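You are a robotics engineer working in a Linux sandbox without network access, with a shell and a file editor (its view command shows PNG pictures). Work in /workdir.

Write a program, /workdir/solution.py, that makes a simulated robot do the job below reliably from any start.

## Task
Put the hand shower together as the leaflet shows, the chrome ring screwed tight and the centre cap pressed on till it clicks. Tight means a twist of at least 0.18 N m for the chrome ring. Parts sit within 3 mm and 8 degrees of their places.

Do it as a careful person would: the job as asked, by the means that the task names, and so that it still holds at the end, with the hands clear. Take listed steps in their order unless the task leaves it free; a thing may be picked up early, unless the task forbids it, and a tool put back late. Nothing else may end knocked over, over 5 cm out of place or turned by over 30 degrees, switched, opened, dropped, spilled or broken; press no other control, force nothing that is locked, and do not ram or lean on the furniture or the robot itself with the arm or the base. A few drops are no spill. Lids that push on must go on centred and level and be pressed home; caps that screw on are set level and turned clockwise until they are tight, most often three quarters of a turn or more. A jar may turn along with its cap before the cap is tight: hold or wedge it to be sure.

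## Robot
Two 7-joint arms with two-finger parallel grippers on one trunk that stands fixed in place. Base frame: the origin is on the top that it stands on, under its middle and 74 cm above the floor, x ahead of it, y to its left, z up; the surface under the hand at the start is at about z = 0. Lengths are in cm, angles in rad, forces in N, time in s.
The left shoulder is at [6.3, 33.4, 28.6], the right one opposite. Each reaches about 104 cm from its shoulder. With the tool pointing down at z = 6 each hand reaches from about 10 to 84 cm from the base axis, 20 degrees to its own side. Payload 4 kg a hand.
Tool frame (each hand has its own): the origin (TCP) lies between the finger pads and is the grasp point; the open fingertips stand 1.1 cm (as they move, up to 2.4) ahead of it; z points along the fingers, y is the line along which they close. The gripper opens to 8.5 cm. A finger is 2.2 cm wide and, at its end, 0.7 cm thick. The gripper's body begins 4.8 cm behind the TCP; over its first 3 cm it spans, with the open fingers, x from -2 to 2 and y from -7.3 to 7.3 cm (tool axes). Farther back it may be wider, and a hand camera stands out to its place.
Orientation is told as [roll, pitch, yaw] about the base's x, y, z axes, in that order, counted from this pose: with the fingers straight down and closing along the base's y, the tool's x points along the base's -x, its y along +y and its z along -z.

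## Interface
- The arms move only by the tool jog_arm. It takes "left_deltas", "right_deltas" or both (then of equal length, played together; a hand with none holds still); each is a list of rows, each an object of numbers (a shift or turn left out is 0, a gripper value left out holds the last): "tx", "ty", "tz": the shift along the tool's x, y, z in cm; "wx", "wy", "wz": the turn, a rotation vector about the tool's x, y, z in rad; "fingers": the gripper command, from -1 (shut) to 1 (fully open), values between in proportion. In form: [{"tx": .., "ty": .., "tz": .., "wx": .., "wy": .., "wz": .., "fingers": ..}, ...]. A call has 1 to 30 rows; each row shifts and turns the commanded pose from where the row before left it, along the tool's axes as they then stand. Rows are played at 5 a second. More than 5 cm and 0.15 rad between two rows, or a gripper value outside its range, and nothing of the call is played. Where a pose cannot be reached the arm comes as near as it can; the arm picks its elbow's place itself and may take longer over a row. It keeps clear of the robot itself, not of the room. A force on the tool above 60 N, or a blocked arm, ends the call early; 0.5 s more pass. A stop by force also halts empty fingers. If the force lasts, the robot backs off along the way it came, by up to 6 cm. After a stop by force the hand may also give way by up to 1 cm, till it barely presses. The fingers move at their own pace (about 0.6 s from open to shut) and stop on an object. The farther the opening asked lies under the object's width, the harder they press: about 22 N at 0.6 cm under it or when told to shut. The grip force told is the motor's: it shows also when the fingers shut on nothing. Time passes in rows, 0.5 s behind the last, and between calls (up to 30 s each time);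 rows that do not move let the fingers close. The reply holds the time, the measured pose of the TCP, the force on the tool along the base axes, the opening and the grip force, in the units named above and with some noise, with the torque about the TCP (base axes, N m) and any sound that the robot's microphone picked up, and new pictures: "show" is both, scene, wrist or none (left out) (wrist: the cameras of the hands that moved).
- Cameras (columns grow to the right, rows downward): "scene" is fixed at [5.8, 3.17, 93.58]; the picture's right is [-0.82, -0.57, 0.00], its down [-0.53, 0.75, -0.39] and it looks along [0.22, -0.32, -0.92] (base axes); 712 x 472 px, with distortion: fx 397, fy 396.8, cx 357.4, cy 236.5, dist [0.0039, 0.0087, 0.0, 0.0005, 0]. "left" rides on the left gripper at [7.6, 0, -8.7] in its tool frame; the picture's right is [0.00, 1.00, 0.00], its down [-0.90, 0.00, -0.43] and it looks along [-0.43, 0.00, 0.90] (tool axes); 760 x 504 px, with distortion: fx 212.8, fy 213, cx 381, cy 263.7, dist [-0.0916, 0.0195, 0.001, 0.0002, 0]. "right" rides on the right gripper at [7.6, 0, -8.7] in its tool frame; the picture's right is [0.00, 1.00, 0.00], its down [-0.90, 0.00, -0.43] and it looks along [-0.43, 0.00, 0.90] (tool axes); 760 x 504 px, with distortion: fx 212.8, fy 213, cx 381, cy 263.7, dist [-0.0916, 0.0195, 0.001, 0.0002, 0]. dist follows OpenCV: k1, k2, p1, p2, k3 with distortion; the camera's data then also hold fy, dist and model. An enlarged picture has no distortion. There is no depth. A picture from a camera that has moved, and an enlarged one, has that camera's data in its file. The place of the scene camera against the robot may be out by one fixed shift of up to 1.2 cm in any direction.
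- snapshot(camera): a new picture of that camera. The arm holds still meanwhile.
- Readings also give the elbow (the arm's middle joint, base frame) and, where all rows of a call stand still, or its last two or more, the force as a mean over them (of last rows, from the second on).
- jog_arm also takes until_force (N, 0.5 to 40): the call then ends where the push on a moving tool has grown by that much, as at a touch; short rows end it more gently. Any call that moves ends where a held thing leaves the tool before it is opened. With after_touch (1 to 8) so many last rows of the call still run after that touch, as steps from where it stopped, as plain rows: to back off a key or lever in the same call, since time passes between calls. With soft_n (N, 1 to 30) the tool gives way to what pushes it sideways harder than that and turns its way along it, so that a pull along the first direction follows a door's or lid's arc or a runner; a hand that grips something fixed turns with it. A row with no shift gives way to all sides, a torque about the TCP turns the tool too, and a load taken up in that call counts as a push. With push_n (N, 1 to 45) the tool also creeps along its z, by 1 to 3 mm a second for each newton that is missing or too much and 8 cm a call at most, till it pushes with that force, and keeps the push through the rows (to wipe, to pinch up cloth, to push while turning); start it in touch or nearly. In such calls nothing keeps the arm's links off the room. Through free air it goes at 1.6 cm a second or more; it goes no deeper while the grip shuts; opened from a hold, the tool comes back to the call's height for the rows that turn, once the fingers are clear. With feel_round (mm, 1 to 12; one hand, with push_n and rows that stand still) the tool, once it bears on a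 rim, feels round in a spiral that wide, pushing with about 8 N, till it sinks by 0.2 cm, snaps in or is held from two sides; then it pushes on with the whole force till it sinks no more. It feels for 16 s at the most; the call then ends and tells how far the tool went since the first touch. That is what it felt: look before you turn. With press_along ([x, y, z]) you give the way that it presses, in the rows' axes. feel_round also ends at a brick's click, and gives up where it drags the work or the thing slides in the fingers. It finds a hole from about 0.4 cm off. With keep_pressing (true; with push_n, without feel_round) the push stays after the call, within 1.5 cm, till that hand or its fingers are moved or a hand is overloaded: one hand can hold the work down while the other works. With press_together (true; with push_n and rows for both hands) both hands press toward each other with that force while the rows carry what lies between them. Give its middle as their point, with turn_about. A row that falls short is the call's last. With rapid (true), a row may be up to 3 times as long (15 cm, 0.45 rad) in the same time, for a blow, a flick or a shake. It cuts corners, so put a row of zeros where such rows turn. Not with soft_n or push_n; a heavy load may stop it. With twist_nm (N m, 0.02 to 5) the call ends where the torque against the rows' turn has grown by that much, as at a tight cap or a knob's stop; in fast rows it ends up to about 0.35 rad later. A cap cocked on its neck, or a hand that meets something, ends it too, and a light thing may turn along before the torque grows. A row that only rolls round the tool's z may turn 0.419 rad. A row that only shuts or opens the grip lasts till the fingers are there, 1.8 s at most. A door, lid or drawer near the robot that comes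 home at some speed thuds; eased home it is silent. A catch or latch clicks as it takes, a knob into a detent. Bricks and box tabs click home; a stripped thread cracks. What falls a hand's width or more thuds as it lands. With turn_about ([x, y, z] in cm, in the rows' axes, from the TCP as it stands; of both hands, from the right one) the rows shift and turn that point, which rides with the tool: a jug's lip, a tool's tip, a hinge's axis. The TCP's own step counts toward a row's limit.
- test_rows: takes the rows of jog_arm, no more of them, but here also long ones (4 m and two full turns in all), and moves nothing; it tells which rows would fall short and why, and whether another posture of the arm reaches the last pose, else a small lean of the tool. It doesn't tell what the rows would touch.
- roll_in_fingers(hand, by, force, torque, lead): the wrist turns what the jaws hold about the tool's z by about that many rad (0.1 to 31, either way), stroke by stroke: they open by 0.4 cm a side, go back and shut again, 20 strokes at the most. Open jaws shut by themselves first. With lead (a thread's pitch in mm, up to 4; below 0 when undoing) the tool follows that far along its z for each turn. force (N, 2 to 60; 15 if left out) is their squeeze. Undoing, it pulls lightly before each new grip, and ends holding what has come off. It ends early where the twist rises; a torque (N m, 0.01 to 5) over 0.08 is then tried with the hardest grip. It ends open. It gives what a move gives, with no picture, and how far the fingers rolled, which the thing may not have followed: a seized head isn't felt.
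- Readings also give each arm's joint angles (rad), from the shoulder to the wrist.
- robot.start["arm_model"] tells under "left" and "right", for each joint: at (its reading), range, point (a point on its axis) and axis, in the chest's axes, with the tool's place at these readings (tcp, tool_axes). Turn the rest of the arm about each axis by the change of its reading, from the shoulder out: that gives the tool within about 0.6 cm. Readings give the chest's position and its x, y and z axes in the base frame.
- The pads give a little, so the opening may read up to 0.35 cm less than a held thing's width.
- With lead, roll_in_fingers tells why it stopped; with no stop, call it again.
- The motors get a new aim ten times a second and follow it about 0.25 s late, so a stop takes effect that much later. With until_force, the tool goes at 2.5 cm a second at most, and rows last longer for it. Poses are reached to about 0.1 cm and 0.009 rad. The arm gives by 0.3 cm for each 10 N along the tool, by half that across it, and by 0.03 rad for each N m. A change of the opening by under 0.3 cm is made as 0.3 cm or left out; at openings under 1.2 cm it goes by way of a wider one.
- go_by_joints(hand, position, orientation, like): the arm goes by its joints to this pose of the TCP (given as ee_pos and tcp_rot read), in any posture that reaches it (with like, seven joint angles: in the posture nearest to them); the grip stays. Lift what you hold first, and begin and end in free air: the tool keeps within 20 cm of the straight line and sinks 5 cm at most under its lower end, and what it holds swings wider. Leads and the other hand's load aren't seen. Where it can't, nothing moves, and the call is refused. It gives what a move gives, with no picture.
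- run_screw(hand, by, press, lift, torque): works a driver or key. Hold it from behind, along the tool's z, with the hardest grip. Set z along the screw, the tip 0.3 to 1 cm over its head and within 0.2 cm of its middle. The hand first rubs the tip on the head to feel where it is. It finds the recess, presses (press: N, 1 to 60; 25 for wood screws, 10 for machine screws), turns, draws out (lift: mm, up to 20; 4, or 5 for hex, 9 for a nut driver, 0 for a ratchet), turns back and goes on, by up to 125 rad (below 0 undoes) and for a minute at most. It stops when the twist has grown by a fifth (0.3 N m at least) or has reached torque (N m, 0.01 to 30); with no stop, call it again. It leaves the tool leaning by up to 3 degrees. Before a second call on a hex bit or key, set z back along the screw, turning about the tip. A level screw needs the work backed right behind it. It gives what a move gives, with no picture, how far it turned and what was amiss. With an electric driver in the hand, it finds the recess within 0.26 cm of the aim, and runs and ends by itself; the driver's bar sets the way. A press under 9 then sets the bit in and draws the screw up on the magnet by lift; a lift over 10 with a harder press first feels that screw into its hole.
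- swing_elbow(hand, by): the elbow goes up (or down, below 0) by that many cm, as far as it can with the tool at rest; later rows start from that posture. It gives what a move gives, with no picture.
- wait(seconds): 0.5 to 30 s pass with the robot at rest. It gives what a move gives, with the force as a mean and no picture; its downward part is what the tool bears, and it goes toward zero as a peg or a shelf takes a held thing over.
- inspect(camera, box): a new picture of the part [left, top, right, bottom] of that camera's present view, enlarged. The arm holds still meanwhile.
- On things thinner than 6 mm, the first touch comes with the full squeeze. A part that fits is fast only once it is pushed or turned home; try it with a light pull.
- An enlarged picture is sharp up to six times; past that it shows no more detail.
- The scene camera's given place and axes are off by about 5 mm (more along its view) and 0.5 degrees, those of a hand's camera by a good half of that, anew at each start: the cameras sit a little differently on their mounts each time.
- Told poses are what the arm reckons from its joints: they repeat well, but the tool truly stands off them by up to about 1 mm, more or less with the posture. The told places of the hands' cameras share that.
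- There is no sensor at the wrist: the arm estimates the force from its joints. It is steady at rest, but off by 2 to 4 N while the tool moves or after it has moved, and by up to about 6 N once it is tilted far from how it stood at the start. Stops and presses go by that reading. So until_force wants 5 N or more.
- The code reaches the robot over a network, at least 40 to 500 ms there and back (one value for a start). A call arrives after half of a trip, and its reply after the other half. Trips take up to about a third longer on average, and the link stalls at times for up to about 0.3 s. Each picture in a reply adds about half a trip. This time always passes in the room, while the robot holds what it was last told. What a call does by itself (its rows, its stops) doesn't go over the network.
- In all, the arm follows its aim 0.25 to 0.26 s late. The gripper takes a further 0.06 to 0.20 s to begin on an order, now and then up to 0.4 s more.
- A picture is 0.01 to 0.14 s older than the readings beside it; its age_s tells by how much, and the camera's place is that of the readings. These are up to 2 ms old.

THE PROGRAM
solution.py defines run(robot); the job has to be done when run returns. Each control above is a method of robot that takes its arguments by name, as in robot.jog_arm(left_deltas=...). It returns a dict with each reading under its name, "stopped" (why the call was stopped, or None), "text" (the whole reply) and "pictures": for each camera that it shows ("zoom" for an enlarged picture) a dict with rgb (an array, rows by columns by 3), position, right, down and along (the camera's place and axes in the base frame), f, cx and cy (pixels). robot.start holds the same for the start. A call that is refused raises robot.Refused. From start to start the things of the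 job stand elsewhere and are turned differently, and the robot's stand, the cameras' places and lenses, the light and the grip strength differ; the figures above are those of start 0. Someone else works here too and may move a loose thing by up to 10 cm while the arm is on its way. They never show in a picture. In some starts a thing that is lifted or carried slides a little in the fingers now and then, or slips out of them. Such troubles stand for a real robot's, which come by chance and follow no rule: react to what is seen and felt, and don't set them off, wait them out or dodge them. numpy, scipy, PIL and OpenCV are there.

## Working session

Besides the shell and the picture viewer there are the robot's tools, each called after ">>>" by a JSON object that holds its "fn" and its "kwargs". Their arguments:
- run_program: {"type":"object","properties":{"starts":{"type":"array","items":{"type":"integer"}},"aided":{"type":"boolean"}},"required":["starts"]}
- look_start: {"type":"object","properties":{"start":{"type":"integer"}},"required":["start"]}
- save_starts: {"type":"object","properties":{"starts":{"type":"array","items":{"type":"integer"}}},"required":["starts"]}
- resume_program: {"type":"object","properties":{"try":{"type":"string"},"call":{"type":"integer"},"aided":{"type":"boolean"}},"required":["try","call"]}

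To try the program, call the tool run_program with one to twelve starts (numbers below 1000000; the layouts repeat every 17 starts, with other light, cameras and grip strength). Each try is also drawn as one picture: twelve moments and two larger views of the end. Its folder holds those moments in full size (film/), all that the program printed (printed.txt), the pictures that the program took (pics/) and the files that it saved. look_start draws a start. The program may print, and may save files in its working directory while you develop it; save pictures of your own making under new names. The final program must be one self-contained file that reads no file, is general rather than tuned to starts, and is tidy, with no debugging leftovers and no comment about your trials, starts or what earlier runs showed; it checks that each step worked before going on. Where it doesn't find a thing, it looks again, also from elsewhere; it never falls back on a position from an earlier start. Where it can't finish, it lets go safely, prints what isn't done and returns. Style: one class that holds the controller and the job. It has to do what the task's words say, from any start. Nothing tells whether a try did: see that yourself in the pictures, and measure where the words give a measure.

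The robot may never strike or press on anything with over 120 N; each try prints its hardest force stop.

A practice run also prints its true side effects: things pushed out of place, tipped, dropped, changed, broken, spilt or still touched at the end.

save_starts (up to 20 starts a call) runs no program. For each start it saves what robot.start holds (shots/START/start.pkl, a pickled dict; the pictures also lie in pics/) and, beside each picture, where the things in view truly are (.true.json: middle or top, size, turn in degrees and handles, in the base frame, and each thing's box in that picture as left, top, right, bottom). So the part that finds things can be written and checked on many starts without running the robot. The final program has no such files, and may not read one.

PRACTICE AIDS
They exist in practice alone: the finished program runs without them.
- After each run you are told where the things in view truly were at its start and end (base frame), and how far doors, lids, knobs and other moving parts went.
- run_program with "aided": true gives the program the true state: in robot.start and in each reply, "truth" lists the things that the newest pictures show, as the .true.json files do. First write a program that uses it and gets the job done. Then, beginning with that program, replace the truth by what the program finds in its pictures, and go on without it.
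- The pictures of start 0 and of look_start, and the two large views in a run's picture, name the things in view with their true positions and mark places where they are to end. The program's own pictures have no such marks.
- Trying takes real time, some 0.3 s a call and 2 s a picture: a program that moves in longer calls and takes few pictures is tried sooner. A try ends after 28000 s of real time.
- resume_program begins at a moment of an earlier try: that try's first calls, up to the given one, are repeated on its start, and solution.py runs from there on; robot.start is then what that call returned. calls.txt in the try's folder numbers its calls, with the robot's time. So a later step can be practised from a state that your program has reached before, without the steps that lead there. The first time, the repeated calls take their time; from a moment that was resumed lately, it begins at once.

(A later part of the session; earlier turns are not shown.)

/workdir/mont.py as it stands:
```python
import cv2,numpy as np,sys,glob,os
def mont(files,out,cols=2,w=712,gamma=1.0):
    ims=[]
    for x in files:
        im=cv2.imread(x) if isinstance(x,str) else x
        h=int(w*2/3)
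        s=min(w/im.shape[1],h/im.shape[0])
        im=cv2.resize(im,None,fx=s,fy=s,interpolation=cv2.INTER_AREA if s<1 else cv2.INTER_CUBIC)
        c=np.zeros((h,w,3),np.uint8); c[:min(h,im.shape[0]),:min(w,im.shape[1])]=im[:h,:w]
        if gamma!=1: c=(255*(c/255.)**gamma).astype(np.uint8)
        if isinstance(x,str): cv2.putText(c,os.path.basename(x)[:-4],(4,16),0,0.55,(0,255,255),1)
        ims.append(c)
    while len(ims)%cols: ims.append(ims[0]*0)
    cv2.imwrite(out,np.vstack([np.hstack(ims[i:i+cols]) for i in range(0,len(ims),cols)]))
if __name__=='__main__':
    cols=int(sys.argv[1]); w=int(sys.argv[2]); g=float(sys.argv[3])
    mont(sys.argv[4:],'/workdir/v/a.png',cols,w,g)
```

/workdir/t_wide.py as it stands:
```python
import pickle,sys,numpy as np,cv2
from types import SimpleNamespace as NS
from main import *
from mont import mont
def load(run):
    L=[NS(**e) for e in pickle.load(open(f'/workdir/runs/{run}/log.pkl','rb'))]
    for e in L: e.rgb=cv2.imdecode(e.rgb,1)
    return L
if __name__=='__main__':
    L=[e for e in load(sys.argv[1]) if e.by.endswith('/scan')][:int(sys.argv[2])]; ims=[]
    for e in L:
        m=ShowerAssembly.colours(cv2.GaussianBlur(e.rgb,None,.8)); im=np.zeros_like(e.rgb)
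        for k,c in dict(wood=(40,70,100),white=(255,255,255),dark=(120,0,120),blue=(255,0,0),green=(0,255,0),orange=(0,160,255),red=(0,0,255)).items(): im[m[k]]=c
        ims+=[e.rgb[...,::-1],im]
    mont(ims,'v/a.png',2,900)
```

```bash
cd /workdir && f(){ sed 's/  */ /g' | cut -c1-${1:-200}; }; grep -A100 -m1 ' tip ' runs/035_start1/dbg.txt | grep -v 'overlook\|parking\|straighten\|take\|set_down' | sed "s/'size.*'tilt/'tilt/" | f 170; python3 - <<'E'
from t_wide import *
P=[e for e in load('035_start1') if e.by=='look']
mont([e.rgb[...,::-1] for e in P],'v/a.png',4,480)
E
```

```text
[81 t101] tip spray chamber 19.419633525665468 right [ 0.16 0. 1.37 5.5 -0.65] [32. 8. 2.16 0.52]
[88 t114] sight spray chamber [0.98] [ 27.84 -25.83 1.3 0.8 ] moved 0.18 err [ 0.14 -0.03 -0. 0. ] tilt 0
[91 t118] lower to 2.59 got 2.59 [-1.5, 0.0, 2.5] 
[94 t122] took [ 0.17 0. 1.37 5.5 -0.65] 4.81 [ 28.54 -25.82 2.49 0.02 -0.65] [-1.4, 0.3, 1.9]
[99 t136] lower to 1.86 got 4.25 [-0.3, -0.4, 1.2] TOUCH
[109 t149] RESULT spray chamber {'name': 'spray chamber', 'centre': [29.1, 8.8, 0.7], 'tilt': 180, 'foot_top_z': [0.0, 1.3], 'at': 108}
[109 t149] tip nozzle plate 9.93225984392999 right [ 0.58 0. 2.02 3.4 -0.6 ] [44. 4. 2.27 2.09]
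[113 t155] sight nozzle plate [0.97, 0.96, 0.39, 0.96] [45.49 8.41 1.55 -1.57] moved 0.35 err [-0.01 0.01 -0.05 0. ] tilt 0
[116 t159] lower to 3.65 got 3.66 [-0.9, -1.3, 1.1] 
 [118] STOPPED stopped in row 1 (right hand): the held thing left the tool; the commanded pose is now the measured one
[118 t161] free_hands {'spray chamber': ([29.1, 8.8, 0.7], 180, 120.0)}
[122 t165] tip chrome ring 8.666641562420914 right [-0.54 0. 0.49 5.76 -0.85] [ 44. -24. 2.25 2.62]
[126 t173] sight chrome ring [0.9, 0.92] [ 44.04 -34.19 3.7 0. ] moved 0.76 err [ 0.04 -0.19 0. 0. ] tilt 0
[129 t178] lower to 3.72 got 3.65 [-2.0, -0.3, 2.7] 
[132 t181] took [-0.52 0. 0.49 5.76 -0.85] 5.71 [ 44.67 -34.55 3.62 -0.52 -0.85] [-2.3, -0.3, 2.0]
[139 t200] lower to 2.52 got 4.16 [-2.7, -1.6, 3.6] TOUCH
[148 t210] RESULT chrome ring {'name': 'chrome ring', 'centre': [43.3, -22.6, 4.7], 'tilt': 131, 'foot_top_z': [0.7, 8.6], 'at': 139}
[148 t210] tip pulse wheel 71.87681370681446 right [ 0.4 0. 1.93 1.96 -0.65] [36. -4. 1.39 3.67]
[151 t215] sight pulse wheel [0.84, 0.75] [37.76 -1.31 0.9 -0.31] moved 0.29 err [-0.04 -0.01 -0. 0. ] tilt 0 (old)
[154 t218] lower to 2.78 got 2.71 [-0.5, 0.0, 1.2] 
[158 t223] took [ 0.45 0. 1.95 1.96 -0.65] 2.83 [37.69 -0.46 2.68 1.65 -0.65] [-0.9, -0.3, 0.6]
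[166 t242] lower to 0.89 got 4.25 [-1.2, -0.8, 1.6] TOUCH
[175 t253] RESULT pulse wheel {'name': 'pulse wheel', 'centre': [37.8, -1.3, 0.5], 'tilt': 0, 'foot_top_z': [0.0, 0.9], 'at': 139}
[175 t253] tip inlet strainer 5.583675038475414 right [ 0.25 0. 2.01 2.62 -0.45] [24. 0. 0.6 0.52]
[181 t264] sight inlet strainer [0.71, 0.97] [55.22 9.03 1.65 0. ] moved 0.25 err [-0.08 0.03 -0.05 0. ] tilt 0 (old)
[184 t268] lower to 3.67 got 3.70 [-0.8, -0.6, 1.1] 
[186 t270] took [ 0.27 0. 2.06 2.62 -0.45] 1.01 [54.66 9.35 3.57 2.62 -0.45] [-1.0, -0.7, 1.1]
[191 t283] lower to 0.95 got 2.05 [-1.1, -2.4, 2.8] TOUCH
[199 t293] RESULT inlet strainer {'name': 'inlet strainer', 'centre': [55.3, 9.0, 0.8], 'tilt': 0, 'foot_top_z': [0.0, 1.7], 'at': 139}
[199 t293] tip centre cap 3.0496807204817826 right [ 0.25 0. 2. 1.05 -0.45] [24. 0. 0.89 2.09]
[204 t302] sight centre cap [0.95, 0.97] [22.12 -7.85 1.2 0. ] moved 0.27 err [0.02 0.05 0. 0. ] tilt 0 (old)
[207 t306] lower to 3.21 got 3.20 [-0.6, -1.3, 2.3] 
[210 t309] took [ 0.29 0. 2.07 1.05 -0.45] 1.6 [22.44 -7.3 3.11 1.05 -0.45] [-0.6, -1.1, 1.4]
[218 t326] lower to 1.23 got 2.39 [-0.8, -0.4, 3.9] TOUCH
[226 t336] RESULT centre cap {'name': 'centre cap', 'centre': [22.1, -7.9, 0.6], 'tilt': 0, 'foot_top_z': [0.0, 1.2], 'at': 139}
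[226 t336] end; pictures 60
```

View /workdir/v/a.png

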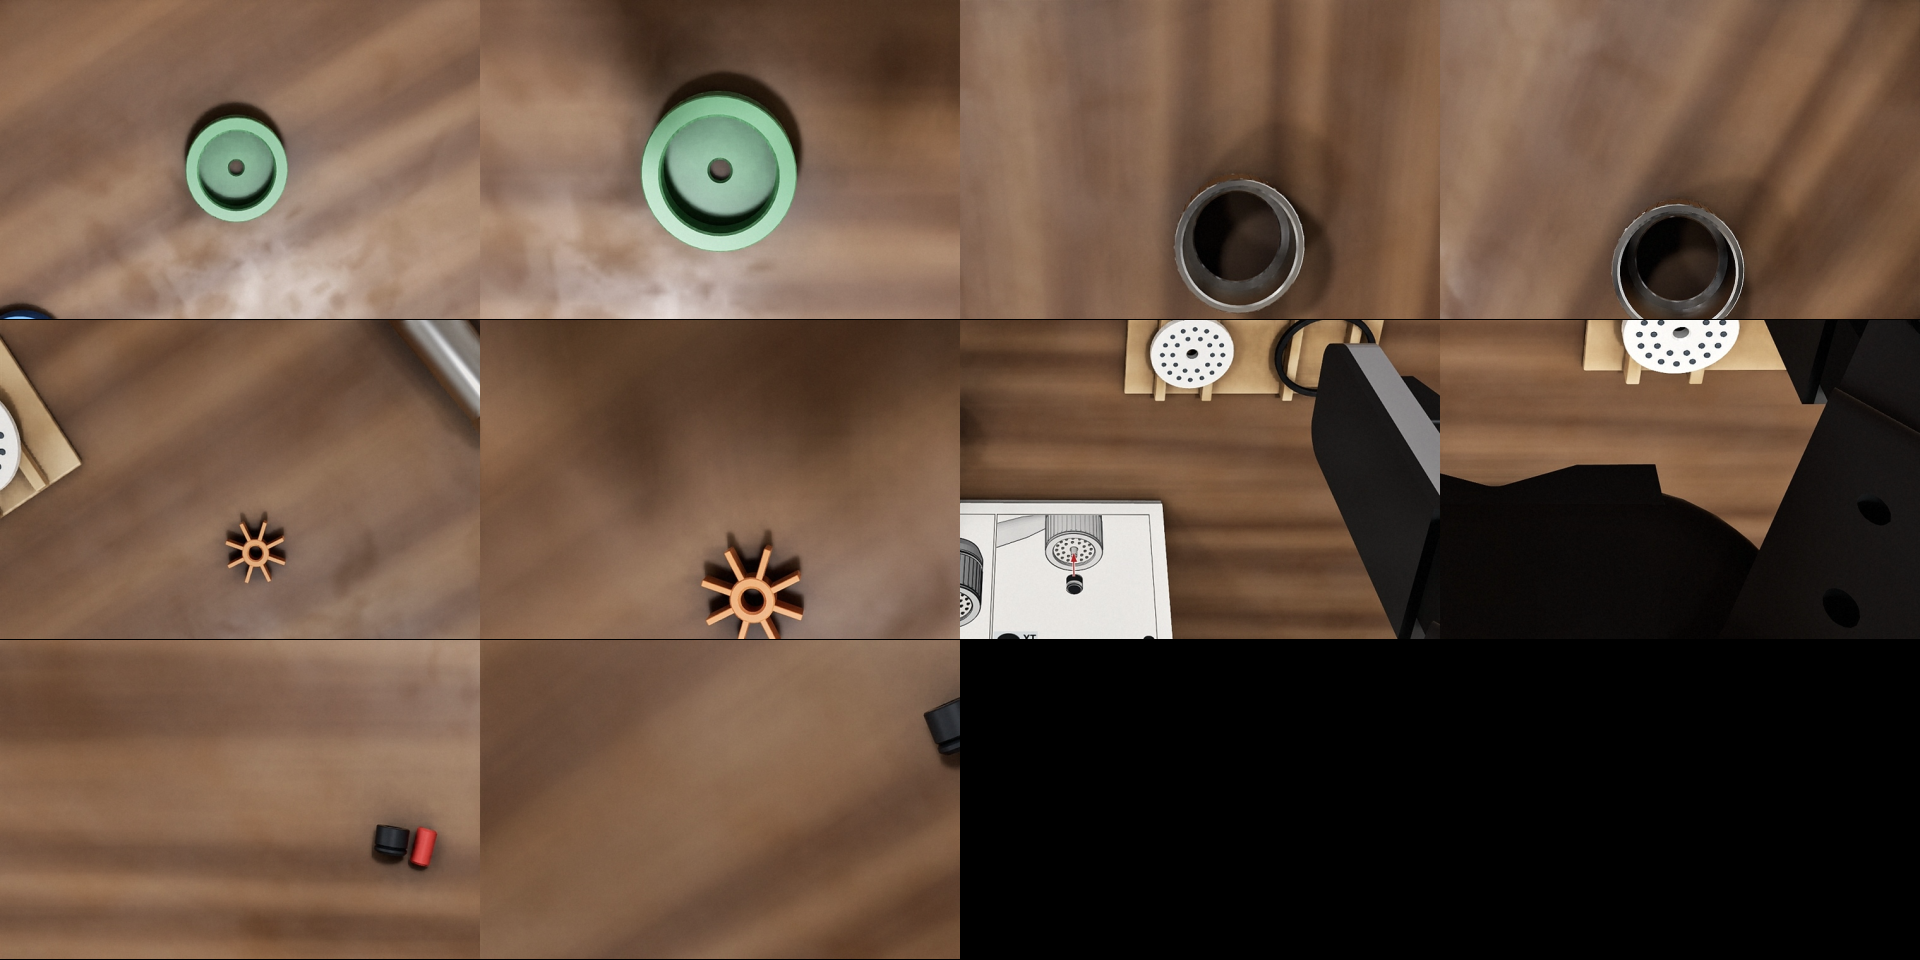

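```bash
cd /workdir && wc -l main.py && sed -n 1,420p main.py
```

```text
1162 main.py
"""Puts a hand shower together with two arms.

Lengths are in cm and angles in rad, in the base frame.
A hand's pose is [x, y, z, heading, lean]: heading points from the TCP to the hand's camera as
seen from above, and lean tips the fingers from straight down toward that heading.
A part's place is [x, y, z, turn]: the middle of its top face, and the direction of its marks.
The handle's place is that of its neck, with the turn pointing to the side hole, away from the shaft.
A grip is [x, y, z, heading, lean]: the part's place in the tool's frame, the heading counted from
the part's turn, and the lean at which the part hangs level.
"""
from contextlib import suppress
from types import SimpleNamespace

import cv2
import numpy as np
from scipy.optimize import least_squares
from scipy.spatial.transform import Rotation

HANDLE, SEAL, STRAINER, DISC, WHEEL = 'handle', 'seal ring', 'inlet strainer', 'diverter disc', 'pulse wheel'
CHAMBER, PLATE, RING, CAP = 'spray chamber', 'nozzle plate', 'chrome ring', 'centre cap'
STEPS = (SEAL, STRAINER, DISC, WHEEL, CHAMBER, PLATE, RING, CAP)
SEARCH_ORDER = (DISC, CHAMBER, PLATE, HANDLE, RING, SEAL, WHEEL, STRAINER, CAP)


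def describe(name, radius, height, colour, rims, marks=(), width=None, bite=0.1, entry=6.7, seat=0.0, bulge=0.0):
    """A part. Its top shows `colour`, and round edges at `rims` (radius, depth under the top), which
    spread by `bulge` when seen at a slant. `marks` are circles of spots (distance, count, size).
    The fingers take it `width` apart and reach down to `bite` over its bottom. Going on, its
    bottom meets the head at the height `entry`, and it is let go of at `seat`."""
    period = 2 * np.pi / np.gcd.reduce([count for _, count, _ in marks] or [24])
    return SimpleNamespace(name=name, radius=radius, height=height, colour=colour, rims=rims, bulge=bulge,
                           marks=marks, period=period, width=width or 2 * radius, bite=bite, entry=entry, seat=seat)


def on_top(part, height):
    """How the head looks with that part uppermost; its middle may be hidden."""
    return describe(HANDLE, part.radius, height, part.colour, [rim for rim in part.rims if rim[0] > 2])


POST_TOP, HOLE_OFFSET, RACK_TOP, SEAL_TOP, SEAL_DROP, THREAD_SINK = 6.7, 1.35, 1.1, 2.4, 1.1, 0.45
NOZZLES = ((1.15, 10, 0.1), (1.75, 16, 0.1))
HOLE = describe('side hole', 0.55, 0.0, None, [(0.55, 0)])
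PARTS = {part.name: part for part in (
    describe(HANDLE, 2.5, 3.0, 'white', [(2.5, 0)], width=2.4, bite=0.4),
    describe(SEAL, 2.88, 0.2, None, [(2.89, 0), (2.54, 0)], width=0.52, bite=0.0, entry=3.0, seat=2.0, bulge=0.12),
    describe(STRAINER, 0.5, 1.65, 'red', [(0.363, 0), (0.5, 0.1)], bite=0.85, entry=3.0, seat=2.32),
    describe(DISC, 2.385, 1.0, 'blue', [(2.385, 0), (0.33, 0)], ((HOLE_OFFSET, 1, 0.7),), seat=3.0),
    describe(WHEEL, 1.5, 0.9, None, [(0.62, 0), (0.385, 0)], ((1.2, 8, 0.08),), width=2.85, seat=4.0),
    describe(CHAMBER, 2.385, 1.3, 'green', [(2.385, 0), (0.4, 0)], NOZZLES, seat=4.0),
    describe(PLATE, 2.39, 0.45, 'white', [(2.39, 0), (0.4, 0)], NOZZLES, width=4.7, bite=0.03, seat=5.3),
    describe(RING, 2.88, 3.7, None, [(2.15, 0), (2.06, 0.09), (2.86, 0)], bite=1.5, entry=5.8, seat=2.85),
    describe(CAP, 0.79, 1.2, 'dark', [(0.68, 0), (0.79, 0.11), (0.79, 1.2)], bite=0.4, seat=6.0))}
LEAFLET_HALF_WIDTH, LEAFLET_HEIGHT, LEAFLET_DEPTH, LEAFLET_SLOPE = 21.0, 26.5, 19.3, np.radians(60)
SURVEY_SPOTS = ((46, 0), (20, 0), (75, 0), (28, -44), (28, 40), (58, -34), (58, 34))

OTHER = {'left': 'right', 'right': 'left'}
SIDE = {'left': 1, 'right': -1}
UPPER_ARM, FOREARM, WRIST_TO_TCP, OPEN = 42.1, 31.4, 30.9, 8.5
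WRIST, ELBOW = -8, -4  # their indices among the balls that cover an arm
POSE_SCALE = np.array([1, 1, 1, 4, 20])  # makes the difference of two poses a length
CLEAR_VIEW = (150, 0, 602, 300)  # the part of a hand camera's picture that the fingers leave free
HOVER, CARRY, FINGER_PLAY, TIGHT_NM, ATTEMPTS = 7.0, 2.5, 1.6, 0.45, 8


def unit(angle):
    return np.stack([np.cos(angle), np.sin(angle), np.zeros(np.shape(angle))], -1)


def wrap(angle, period=2 * np.pi):
    return (angle + period / 2) % period - period / 2


def bearing(vector):
    return np.arctan2(vector[..., 1], vector[..., 0])


def length(vector):
    return np.linalg.norm(vector, axis=-1)


def grid(*axes):
    return np.stack(np.meshgrid(*axes, indexing='ij'), -1).reshape(-1, len(axes)).astype(float)


def raised(poses, by):
    return poses + np.array([0, 0, by, 0, 0])


def tool_axes(poses):
    """The tool's x, y and z as columns."""
    ahead, up = unit(poses[..., 3]), np.array([0, 0, 1.0])
    cos, sin = np.cos(poses[..., 4:5]), np.sin(poses[..., 4:5])
    return np.stack([ahead * cos + up * sin, np.cross(ahead, up), ahead * sin - up * cos], -1)


def holding(places, grips):
    """The poses of a hand that has a part at these places in these grips."""
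    poses = grips + places[..., 3:] * np.array([0, 0, 0, 1, 0])
    poses[..., :3] = places[..., :3] - (tool_axes(poses) @ grips[..., :3, None])[..., 0]
    return poses


def fingertip(opening):
    """How far the fingertips stand ahead of the TCP."""
    return np.sqrt(5.715 ** 2 - (opening / 2 - 0.49) ** 2) - 3.23


def risk(clearance):
    return 10 * np.exp(-1.5 * np.maximum(clearance, -2)) + 200 * np.maximum(-2 - clearance, 0)


class ShowerAssembly:
    def __init__(self, robot):
        self.robot = robot
        self.state = dict(robot.start)
        self.random = np.random.default_rng(0)
        self.shoulder, self.aim, self.commanded, self.mount = {}, {}, {}, {}
        self.camera_error = {}
        self.held = dict.fromkeys(SIDE)
        self.stuck = {hand: [] for hand in SIDE}
        self.active = 'left'
        self.place = {}
        self.top = PARTS[HANDLE]
        self.done = []
        self.leaflet = self.wall = None
        self.rack = []
        for hand, side in SIDE.items():
            joints = robot.start['arm_model'][hand]['point']
            self.shoulder[hand] = np.array([*joints[0][:2], joints[1][2]]) + robot.start['chest position']
            position, axes = self.commanded[hand] = self.measured(hand)
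            heading = bearing(position - self.shoulder[hand]) - side * self.state[hand + '_joint angles'][6]
            self.aim[hand] = np.array([*position, heading + wrap(bearing(axes[:, 0]) - heading), 0])
            camera = self.view(robot.start['pictures'][hand])
            self.mount[hand] = (camera.position - position) @ axes, axes.T @ camera.axes

    # ------------------------------------------------------------------ moving

    def measured(self, hand):
        axes = Rotation.from_euler('xyz', self.state[hand + '_tcp_rot']).as_matrix() * [-1, 1, -1]
        return np.array(self.state[hand + '_ee_pos'], float), axes

    def jog(self, hand, rows, **options):
        reply = self.robot.jog_arm(**{hand + '_deltas': rows}, **options)
        self.state.update(reply)
        self.active = hand
        return reply

    def set_fingers(self, hand, opening):
        self.jog(hand, [{'fingers': float(np.clip(2 * opening / OPEN - 1, -1, 1))}])
        return self.state[hand + '_width']

    def resync(self, hand, turned=False):
        """Takes up the measured pose after a call that left the planned one."""
        position, axes = self.measured(hand)
        self.commanded[hand] = position, axes if turned else self.commanded[hand][1]
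        heading = self.aim[hand][3] + turned * wrap(bearing(axes[:, 0]) - self.aim[hand][3])
        self.aim[hand] = np.array([*position, heading, self.aim[hand][4]])

    @staticmethod
    def between(corners, step=4.0, turn=0.13):
        """Poses along straight lines through the corners, with a pause at each corner."""
        poses = []
        for a, b in zip(corners, corners[1:]):
            count = int(np.ceil(max(length((b - a)[:3]) / step, length((b - a)[3:]) / turn)))
            if count:
                poses += [*np.linspace(a, b, count + 1)[1:], b]
        return np.array(poses or corners[-1:])

    def around(self, hand, corners, *steps):
        """The same along curves round the shoulder."""
        corners, centre = np.array(corners), self.shoulder[hand][:2]
        far, azimuth = length(corners[:, :2] - centre), bearing(corners[:, :2] - centre)
        poses = self.between(np.column_stack([far, far.max() * azimuth, corners[:, 2:]]), *steps)
        poses[:, :2] = centre + poses[:, :1] * unit(poses[:, 1] / far.max())[:, :2]
        return poses

    def rows_to(self, hand, pose):
        """The rows that take the commanded pose on to this one."""
        position, axes = self.commanded[hand]
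        self.aim[hand], self.commanded[hand] = pose, (pose[:3], tool_axes(pose))
        turn = Rotation.from_matrix(axes.T @ tool_axes(pose)).as_rotvec()
        count = int(length(turn) / 0.145) + 1
        rows = [dict(zip(('wx', 'wy', 'wz'), map(float, turn / count))) for _ in range(count)]
        rows[0].update(zip(('tx', 'ty', 'tz'), map(float, (pose[:3] - position) @ axes)))
        return rows

    def follow(self, hand, poses, **options):
        """Plays the poses as rows. Returns why the robot stopped early, if it did."""
        for first in range(0, len(poses), 24):
            rows = [row for pose in poses[first:first + 24] for row in self.rows_to(hand, pose)]
            stopped = self.jog(hand, rows, **options)['stopped']
            if stopped:
                self.resync(hand, turned='until_force' not in options)
            self.check_load(hand)
            if stopped:
                return stopped
        return None

    def glide(self, hand, poses):
        """Goes through free air. A hand that gets stuck goes back a little, and later plans shun that spot."""
        way = np.vstack([self.aim[hand], poses])
        stopped = self.follow(hand, poses)
        position, axes = self.measured(hand)
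        miss = length(position - poses[-1, :3])
        twist = Rotation.from_matrix(axes.T @ tool_axes(poses[-1])).magnitude()
        if not stopped and (miss > 0.2 or twist > 0.014):
            self.resync(hand, turned=twist > 0.014)
        if stopped or miss > 1.0 or twist > 0.1:
            self.stuck[hand].append(self.aim[hand])
            reached = length((way - self.aim[hand]) * POSE_SCALE).argmin()
            self.follow(hand, self.between([self.aim[hand], way[max(reached - 3, 0)]]))
            self.resync(hand, turned=True)
            raise RuntimeError(f'the {hand} hand did not get where it was sent ({stopped or "it fell short"})')

    def move(self, hand, *corners):
        self.glide(hand, self.between([self.aim[hand], *corners]))

    def settle(self, hand, pose, within=0.045):
        """Goes to the pose and takes out what the arm's slack leaves over."""
        for _ in range(5):
            self.move(hand, pose)
            miss = pose[:3] - self.measured(hand)[0]
            if length(miss[:2]) < within and abs(miss[2]) < 1.5 * within:
                return
            self.commanded[hand] = pose[:3] - 0.8 * miss, self.commanded[hand][1]

    def lower(self, hand, to, step=0.15):
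        """Goes straight down to that height or to a touch. Returns the height reached."""
        goal = raised(self.aim[hand], to - self.aim[hand][2])
        self.follow(hand, self.between([self.aim[hand], goal], step), until_force=6)
        return self.measured(hand)[0][2]

    def press(self, hand, rows, **options):
        """Plays rows that push on something, then takes the push off."""
        reply = self.jog(hand, rows, **options)
        self.resync(hand, turned=any('wz' in row for row in rows))
        self.check_load(hand)
        return reply

    def back_off(self, hand):
        """Rises from a push, whatever the arm has given under it."""
        self.follow(hand, self.between([self.aim[hand], raised(self.aim[hand], 3)]))
        self.resync(hand)
        self.lift(hand, HOVER - 3)

    def lift(self, hand, by):
        self.move(hand, raised(self.aim[hand], by))

    # ---------------------------------------------------------------- planning

    def unwound(self, hand, poses):
        """The same poses with headings inside the wrist's range."""
        poses = np.array(poses, float)
        middle = bearing(poses[..., :3] - self.shoulder[hand])
        poses[..., 3] = middle + wrap(poses[..., 3] - middle)
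        return poses

    def body(self, hand, poses, opening=None):
        """Balls (centres, radii) that cover the hand, its load and the arm with its elbow up,
        and how far the joints are from their ends, as a length."""
        opening = self.state[hand + '_width'] if opening is None else opening
        half, tip = opening / 2, fingertip(opening)
        finger = [(0.55, half + 0.35, tip - 0.5, 0.55), (-0.55, half + 0.35, tip - 0.5, 0.55),
                  (0, half + 0.6, tip - 2, 1.2), (0, half + 1.3, tip - 4, 1.6), (0, half / 2 + 3.1, -5, 2.1),
                  (0, 4.6, -7.5, 2.2)]
        balls = [(x, side * y, z, r) for x, y, z, r in finger for side in (1, -1)]
        balls += self.held[hand].balls if self.held[hand] else []
        balls += [(0, 0, -8.5, 3.9), (8, 0, -10, 3), (0, 0, -13, 4.6), (5, 0, -19, 4.5), (0, 0, -19, 4.8),
                  (0, 0, -25, 5), (0, 0, -WRIST_TO_TCP, 5.5)]
        balls, axes = np.array(balls), tool_axes(poses)
        centres = poses[:, None, :3] + balls[:, :3] @ axes.transpose(0, 2, 1)

        shoulder, wrist, along = self.shoulder[hand], centres[:, -1], axes[..., 2]
        span = length(wrist - shoulder)
        out = (wrist - shoulder) / span[:, None]
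        across = unit(bearing(out) + np.pi / 2)
        bend = np.arccos(np.clip((UPPER_ARM ** 2 + span ** 2 - FOREARM ** 2) / (2 * UPPER_ARM * span), -1, 1))[:, None]
        elbow = shoulder + UPPER_ARM * (out * np.cos(bend) + np.cross(out, across) * np.sin(bend))
        forearm = (wrist - elbow) / length(wrist - elbow)[:, None]
        hinge = np.cross(forearm, along)
        roll = poses[:, 3] - bearing(out)
        roll += wrap(np.arctan2((axes[..., 0] * hinge).sum(1), -(axes[..., 1] * hinge).sum(1)) - roll)
        slack = np.min([2 * (72.9 - span), span - 24.8, 12 * (2.9 - abs(roll)), 15 * (length(hinge) - 0.2),
                        15 * ((hinge * across).sum(1) + 0.5 * length(hinge)),
                        15 * (2.0 - np.arccos(np.clip((forearm * along).sum(1), -1, 1))),
                        np.maximum(((elbow - shoulder) * unit(bearing(out))).sum(1) - 4, 1.8)], 0)

        links = [wrist + (elbow - wrist) * part for part in (0.25, 0.5, 0.75, 1)]
        links += [elbow + (shoulder - elbow) * part for part in (0.2, 0.4, 0.6)]
        radii = np.append(balls[:, 3], (5, 5, 5.5, 7, 6, 5.5, 5.5))
        return np.concatenate([centres, np.stack(links, 1)], 1), radii, slack

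    def outline(self, name, place=None):
        """Upright cylinders (x, y, radius, top) that cover a part."""
        x, y, z, turn = self.place[name] if place is None else place
        if name != HANDLE:
            return [(x, y, PARTS[name].radius + 0.2, z + 0.2)]
        shaft = [(x - far * np.cos(turn), y - far * np.sin(turn), 1.8, 3.3) for far in np.arange(4, 19, 2)]
        return [(x, y, 3.1, self.top.height + 0.3), (x, y, 0.8, POST_TOP + 0.6), *shaft]

    def obstacles(self, skip=(), mover=None):
        fixed = [(0, 0, 4.8, 10), (-4, 0, 3, 30), (-9, 0, 4, 100)]
        fixed += [(*self.shoulder[hand][:2], 8.5 if hand != mover else 5, self.shoulder[hand][2] + 4) for hand in SIDE]
        fixed += [] if {SEAL, PLATE} & set(skip) else [(x, y, 4.2, RACK_TOP - 0.3) for x, y in self.rack]
        return np.array(fixed + [c for name in self.place if name not in skip for c in self.outline(name)])

    def room_distance(self, points):
        """How far points are from the leaflet and from the wall."""
        foot, away = self.leaflet
        behind = (points - foot) @ unit(away)
        beside = abs((points - foot) @ unit(away + np.pi / 2)) - LEAFLET_HALF_WIDTH
        over = np.max([points[..., 2] * np.cos(LEAFLET_SLOPE) - behind * np.sin(LEAFLET_SLOPE),
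                       points[..., 2] - LEAFLET_HEIGHT, behind - LEAFLET_DEPTH], 0)
        leaflet = np.where((beside > 0) & (over > 0), np.hypot(beside, over), np.maximum(beside, over))
        return np.minimum(leaflet, self.wall[0] - points @ unit(self.wall[1]))

    def clearance(self, hand, poses, opening=None, skip=(), other=None):
        """The least room that the arm has at each pose. `other` is a body of the other arm."""
        centres, radii, slack = self.body(hand, poses, opening)
        cylinders = self.obstacles(skip, hand)
        beside = length(centres[..., None, :2] - cylinders[:, :2]) - cylinders[:, 2]
        over = centres[..., None, 2] - cylinders[:, 3]
        things = np.hypot(np.maximum(beside, 0), np.maximum(over, 0)) + np.minimum(np.maximum(beside, over), 0)
        gaps = np.minimum(things.min(2), self.room_distance(centres) - 1.0)
        gaps = np.minimum(gaps, centres[..., 2] + np.where(radii > 2.95, 0.5, 6))
        least = np.min([slack, (gaps - radii).min(1),
                        *(length((poses - spot) * POSE_SCALE) - 3 for spot in self.stuck[hand])], 0)
        return least if other is None else np.minimum(least, self.apart((centres, radii), other).min(1))

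    @staticmethod
    def apart(one, other):
        """The room between two arms, for each pose of the one and each pose of the other."""
        gaps = [(length(one[0][:, :, None] - centres) - one[1][:, None] - other[1]).min((1, 2)) for centres in other[0]]
        return np.array(gaps).T - 1.0

    def route(self, hand, goal, other=None):
        """The corners of a safe way to the goal, and whether it is free. A load is kept low.
        The best of a few plain ways is taken; if that is tight, it is bent at random till it is not."""
        start, shoulder = self.aim[hand], self.shoulder[hand]
        middle = unit((bearing(start[:3] - shoulder) + bearing(goal[:3] - shoulder)) / 2)
        ways = [[goal]]
        for height in {start[2], goal[2], start[2] + 3, 13, 20, 33}:
            up, over = raised(start, height - start[2]), raised(goal, height - goal[2])
            if height >= min(start[2], goal[2]):
                vias = [np.array([*(shoulder + far * middle)[:2], *(up + over)[2:] / 2]) for far in (33, 45, 58)]
                ways += [[up, over, goal], [up, 0.3 * up + 0.7 * over, goal]] + [[up, via, over, goal] for via in vias]

        def judged(way):
            poses = self.around(hand, [start, *way], 2.5, 0.2)
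            room = self.clearance(hand, poses, other=other)
            cost = risk(room - 1) + 0.3 + 0.15 * bool(self.held[hand]) * poses[:, 2]
            margin = room.min() - min(room[0] - 1, room[-1] - 1, 0)
            return SimpleNamespace(way=way, poses=poses, cost=cost.sum(), margin=margin)

        best = min(map(judged, ways), key=lambda choice: choice.cost)
        for _ in range(300):
            if best.margin > 0.5:
                break
            way = best.way if len(best.way) == 6 else best.poses[np.linspace(0, len(best.poses) - 1, 7).astype(int)[1:]]
            change, first = np.zeros((6, 5)), self.random.integers(4)
            change[first:first + 2] = self.random.normal(size=(2, 5)) * [3, 3, 3, 0.5, 0]
            best = min(best, judged(way + change), key=lambda choice: choice.cost)
        return best.way, best.margin > -0.5

    def travel(self, hand, goal, then=()):
        """Takes the hand to the goal. An idle other arm steps out of that way and off the poses `then`."""
        other = OTHER[hand]
        if not self.held[other]:
            self.mind_elbow(other, self.aim[other][None])
            poses = self.around(hand, [self.aim[hand], *self.route(hand, goal)[0], *then], 7, 0.6)
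            needed = self.body(hand, poses)
            if self.apart(needed, self.body(other, self.aim[other][None])).min() < 2:
                any(self.cross(other, pose) for pose in self.parking(other, needed))
        if not self.cross(hand, goal):
            raise RuntimeError(f'no free way for the {hand} hand')

    def cross(self, hand, goal):
        """Goes to the goal if there is a free way past the other arm, and tells whether there is."""
        way, free = self.route(hand, goal, self.body(OTHER[hand], self.aim[OTHER[hand]][None]))
        poses = self.around(hand, [self.aim[hand], *way], 3.0 if self.held[hand] else 4.0)
        while free:
            count = self.mind_elbow(hand, poses)
            if not len(poses):
                break
            self.glide(hand, poses[:count])
            poses = poses[count:]
        return free

    def mind_elbow(self, hand, poses):
        """The elbow drifts aside as the hand turns. Raises it again if it has drifted far or toward the wall,
        and returns how many of the poses can be played before it needs another look."""
        planned = self.body(hand, np.vstack([self.aim[hand], poses[:12]]))[0][:, ELBOW]
        room, elbow = self.room_distance(planned), np.array(self.state[hand + '_elbow'], float)
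        drift = room[0] - self.room_distance(elbow)
        if length(elbow - planned[0]) > 6 or drift > 1 and room[:6].min() - drift < 18:
            self.straighten(hand)
            drift = room[0] - self.room_distance(np.array(self.state[hand + '_elbow'], float))
        safe = room[1:] - drift - np.arange(len(room) - 1) > 11
        return max(np.append(safe, False).argmin(), 2)

    def straighten(self, hand):
        """Brings the arm back to the posture that the plans count on: elbow up, no twist in either link."""
        pose, shoulder = self.aim[hand], self.shoulder[hand]
        bearable = np.pi if pose[2] > 15 else 0.05 * pose[2]  # more twist would swing the hand near the table
        if abs(self.state[hand + '_joint angles'][2]) > min(bearable, 0.6):
            self.state.update(self.robot.swing_elbow(hand=hand, by=30))
        if 0.08 < abs(self.state[hand + '_joint angles'][2]) < bearable and abs(pose[4]) < 0.65:
            wrist, elbow = self.body(hand, pose[None])[0][0, [WRIST, ELBOW]]
            azimuth = bearing(wrist - shoulder)
            tilts = [np.arctan2(link @ unit(azimuth), link[2]) for link in (elbow - shoulder, wrist - elbow)]
            like = [-SIDE[hand] * azimuth, tilts[0], 0, tilts[1] - tilts[0], 0, np.pi - tilts[1],
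                    SIDE[hand] * (azimuth - pose[3])]
            with suppress(self.robot.Refused):
                self.state.update(self.robot.go_by_joints(hand=hand, position=self.state[hand + '_ee_pos'],
                                                          orientation=self.state[hand + '_tcp_rot'],
                                                          like=[float(angle) for angle in like]))
                self.resync(hand, turned=True)

    def parking(self, hand, keep_off):
        """Poses in which an idle arm is out of the way, one for each direction from its shoulder, best first."""
```

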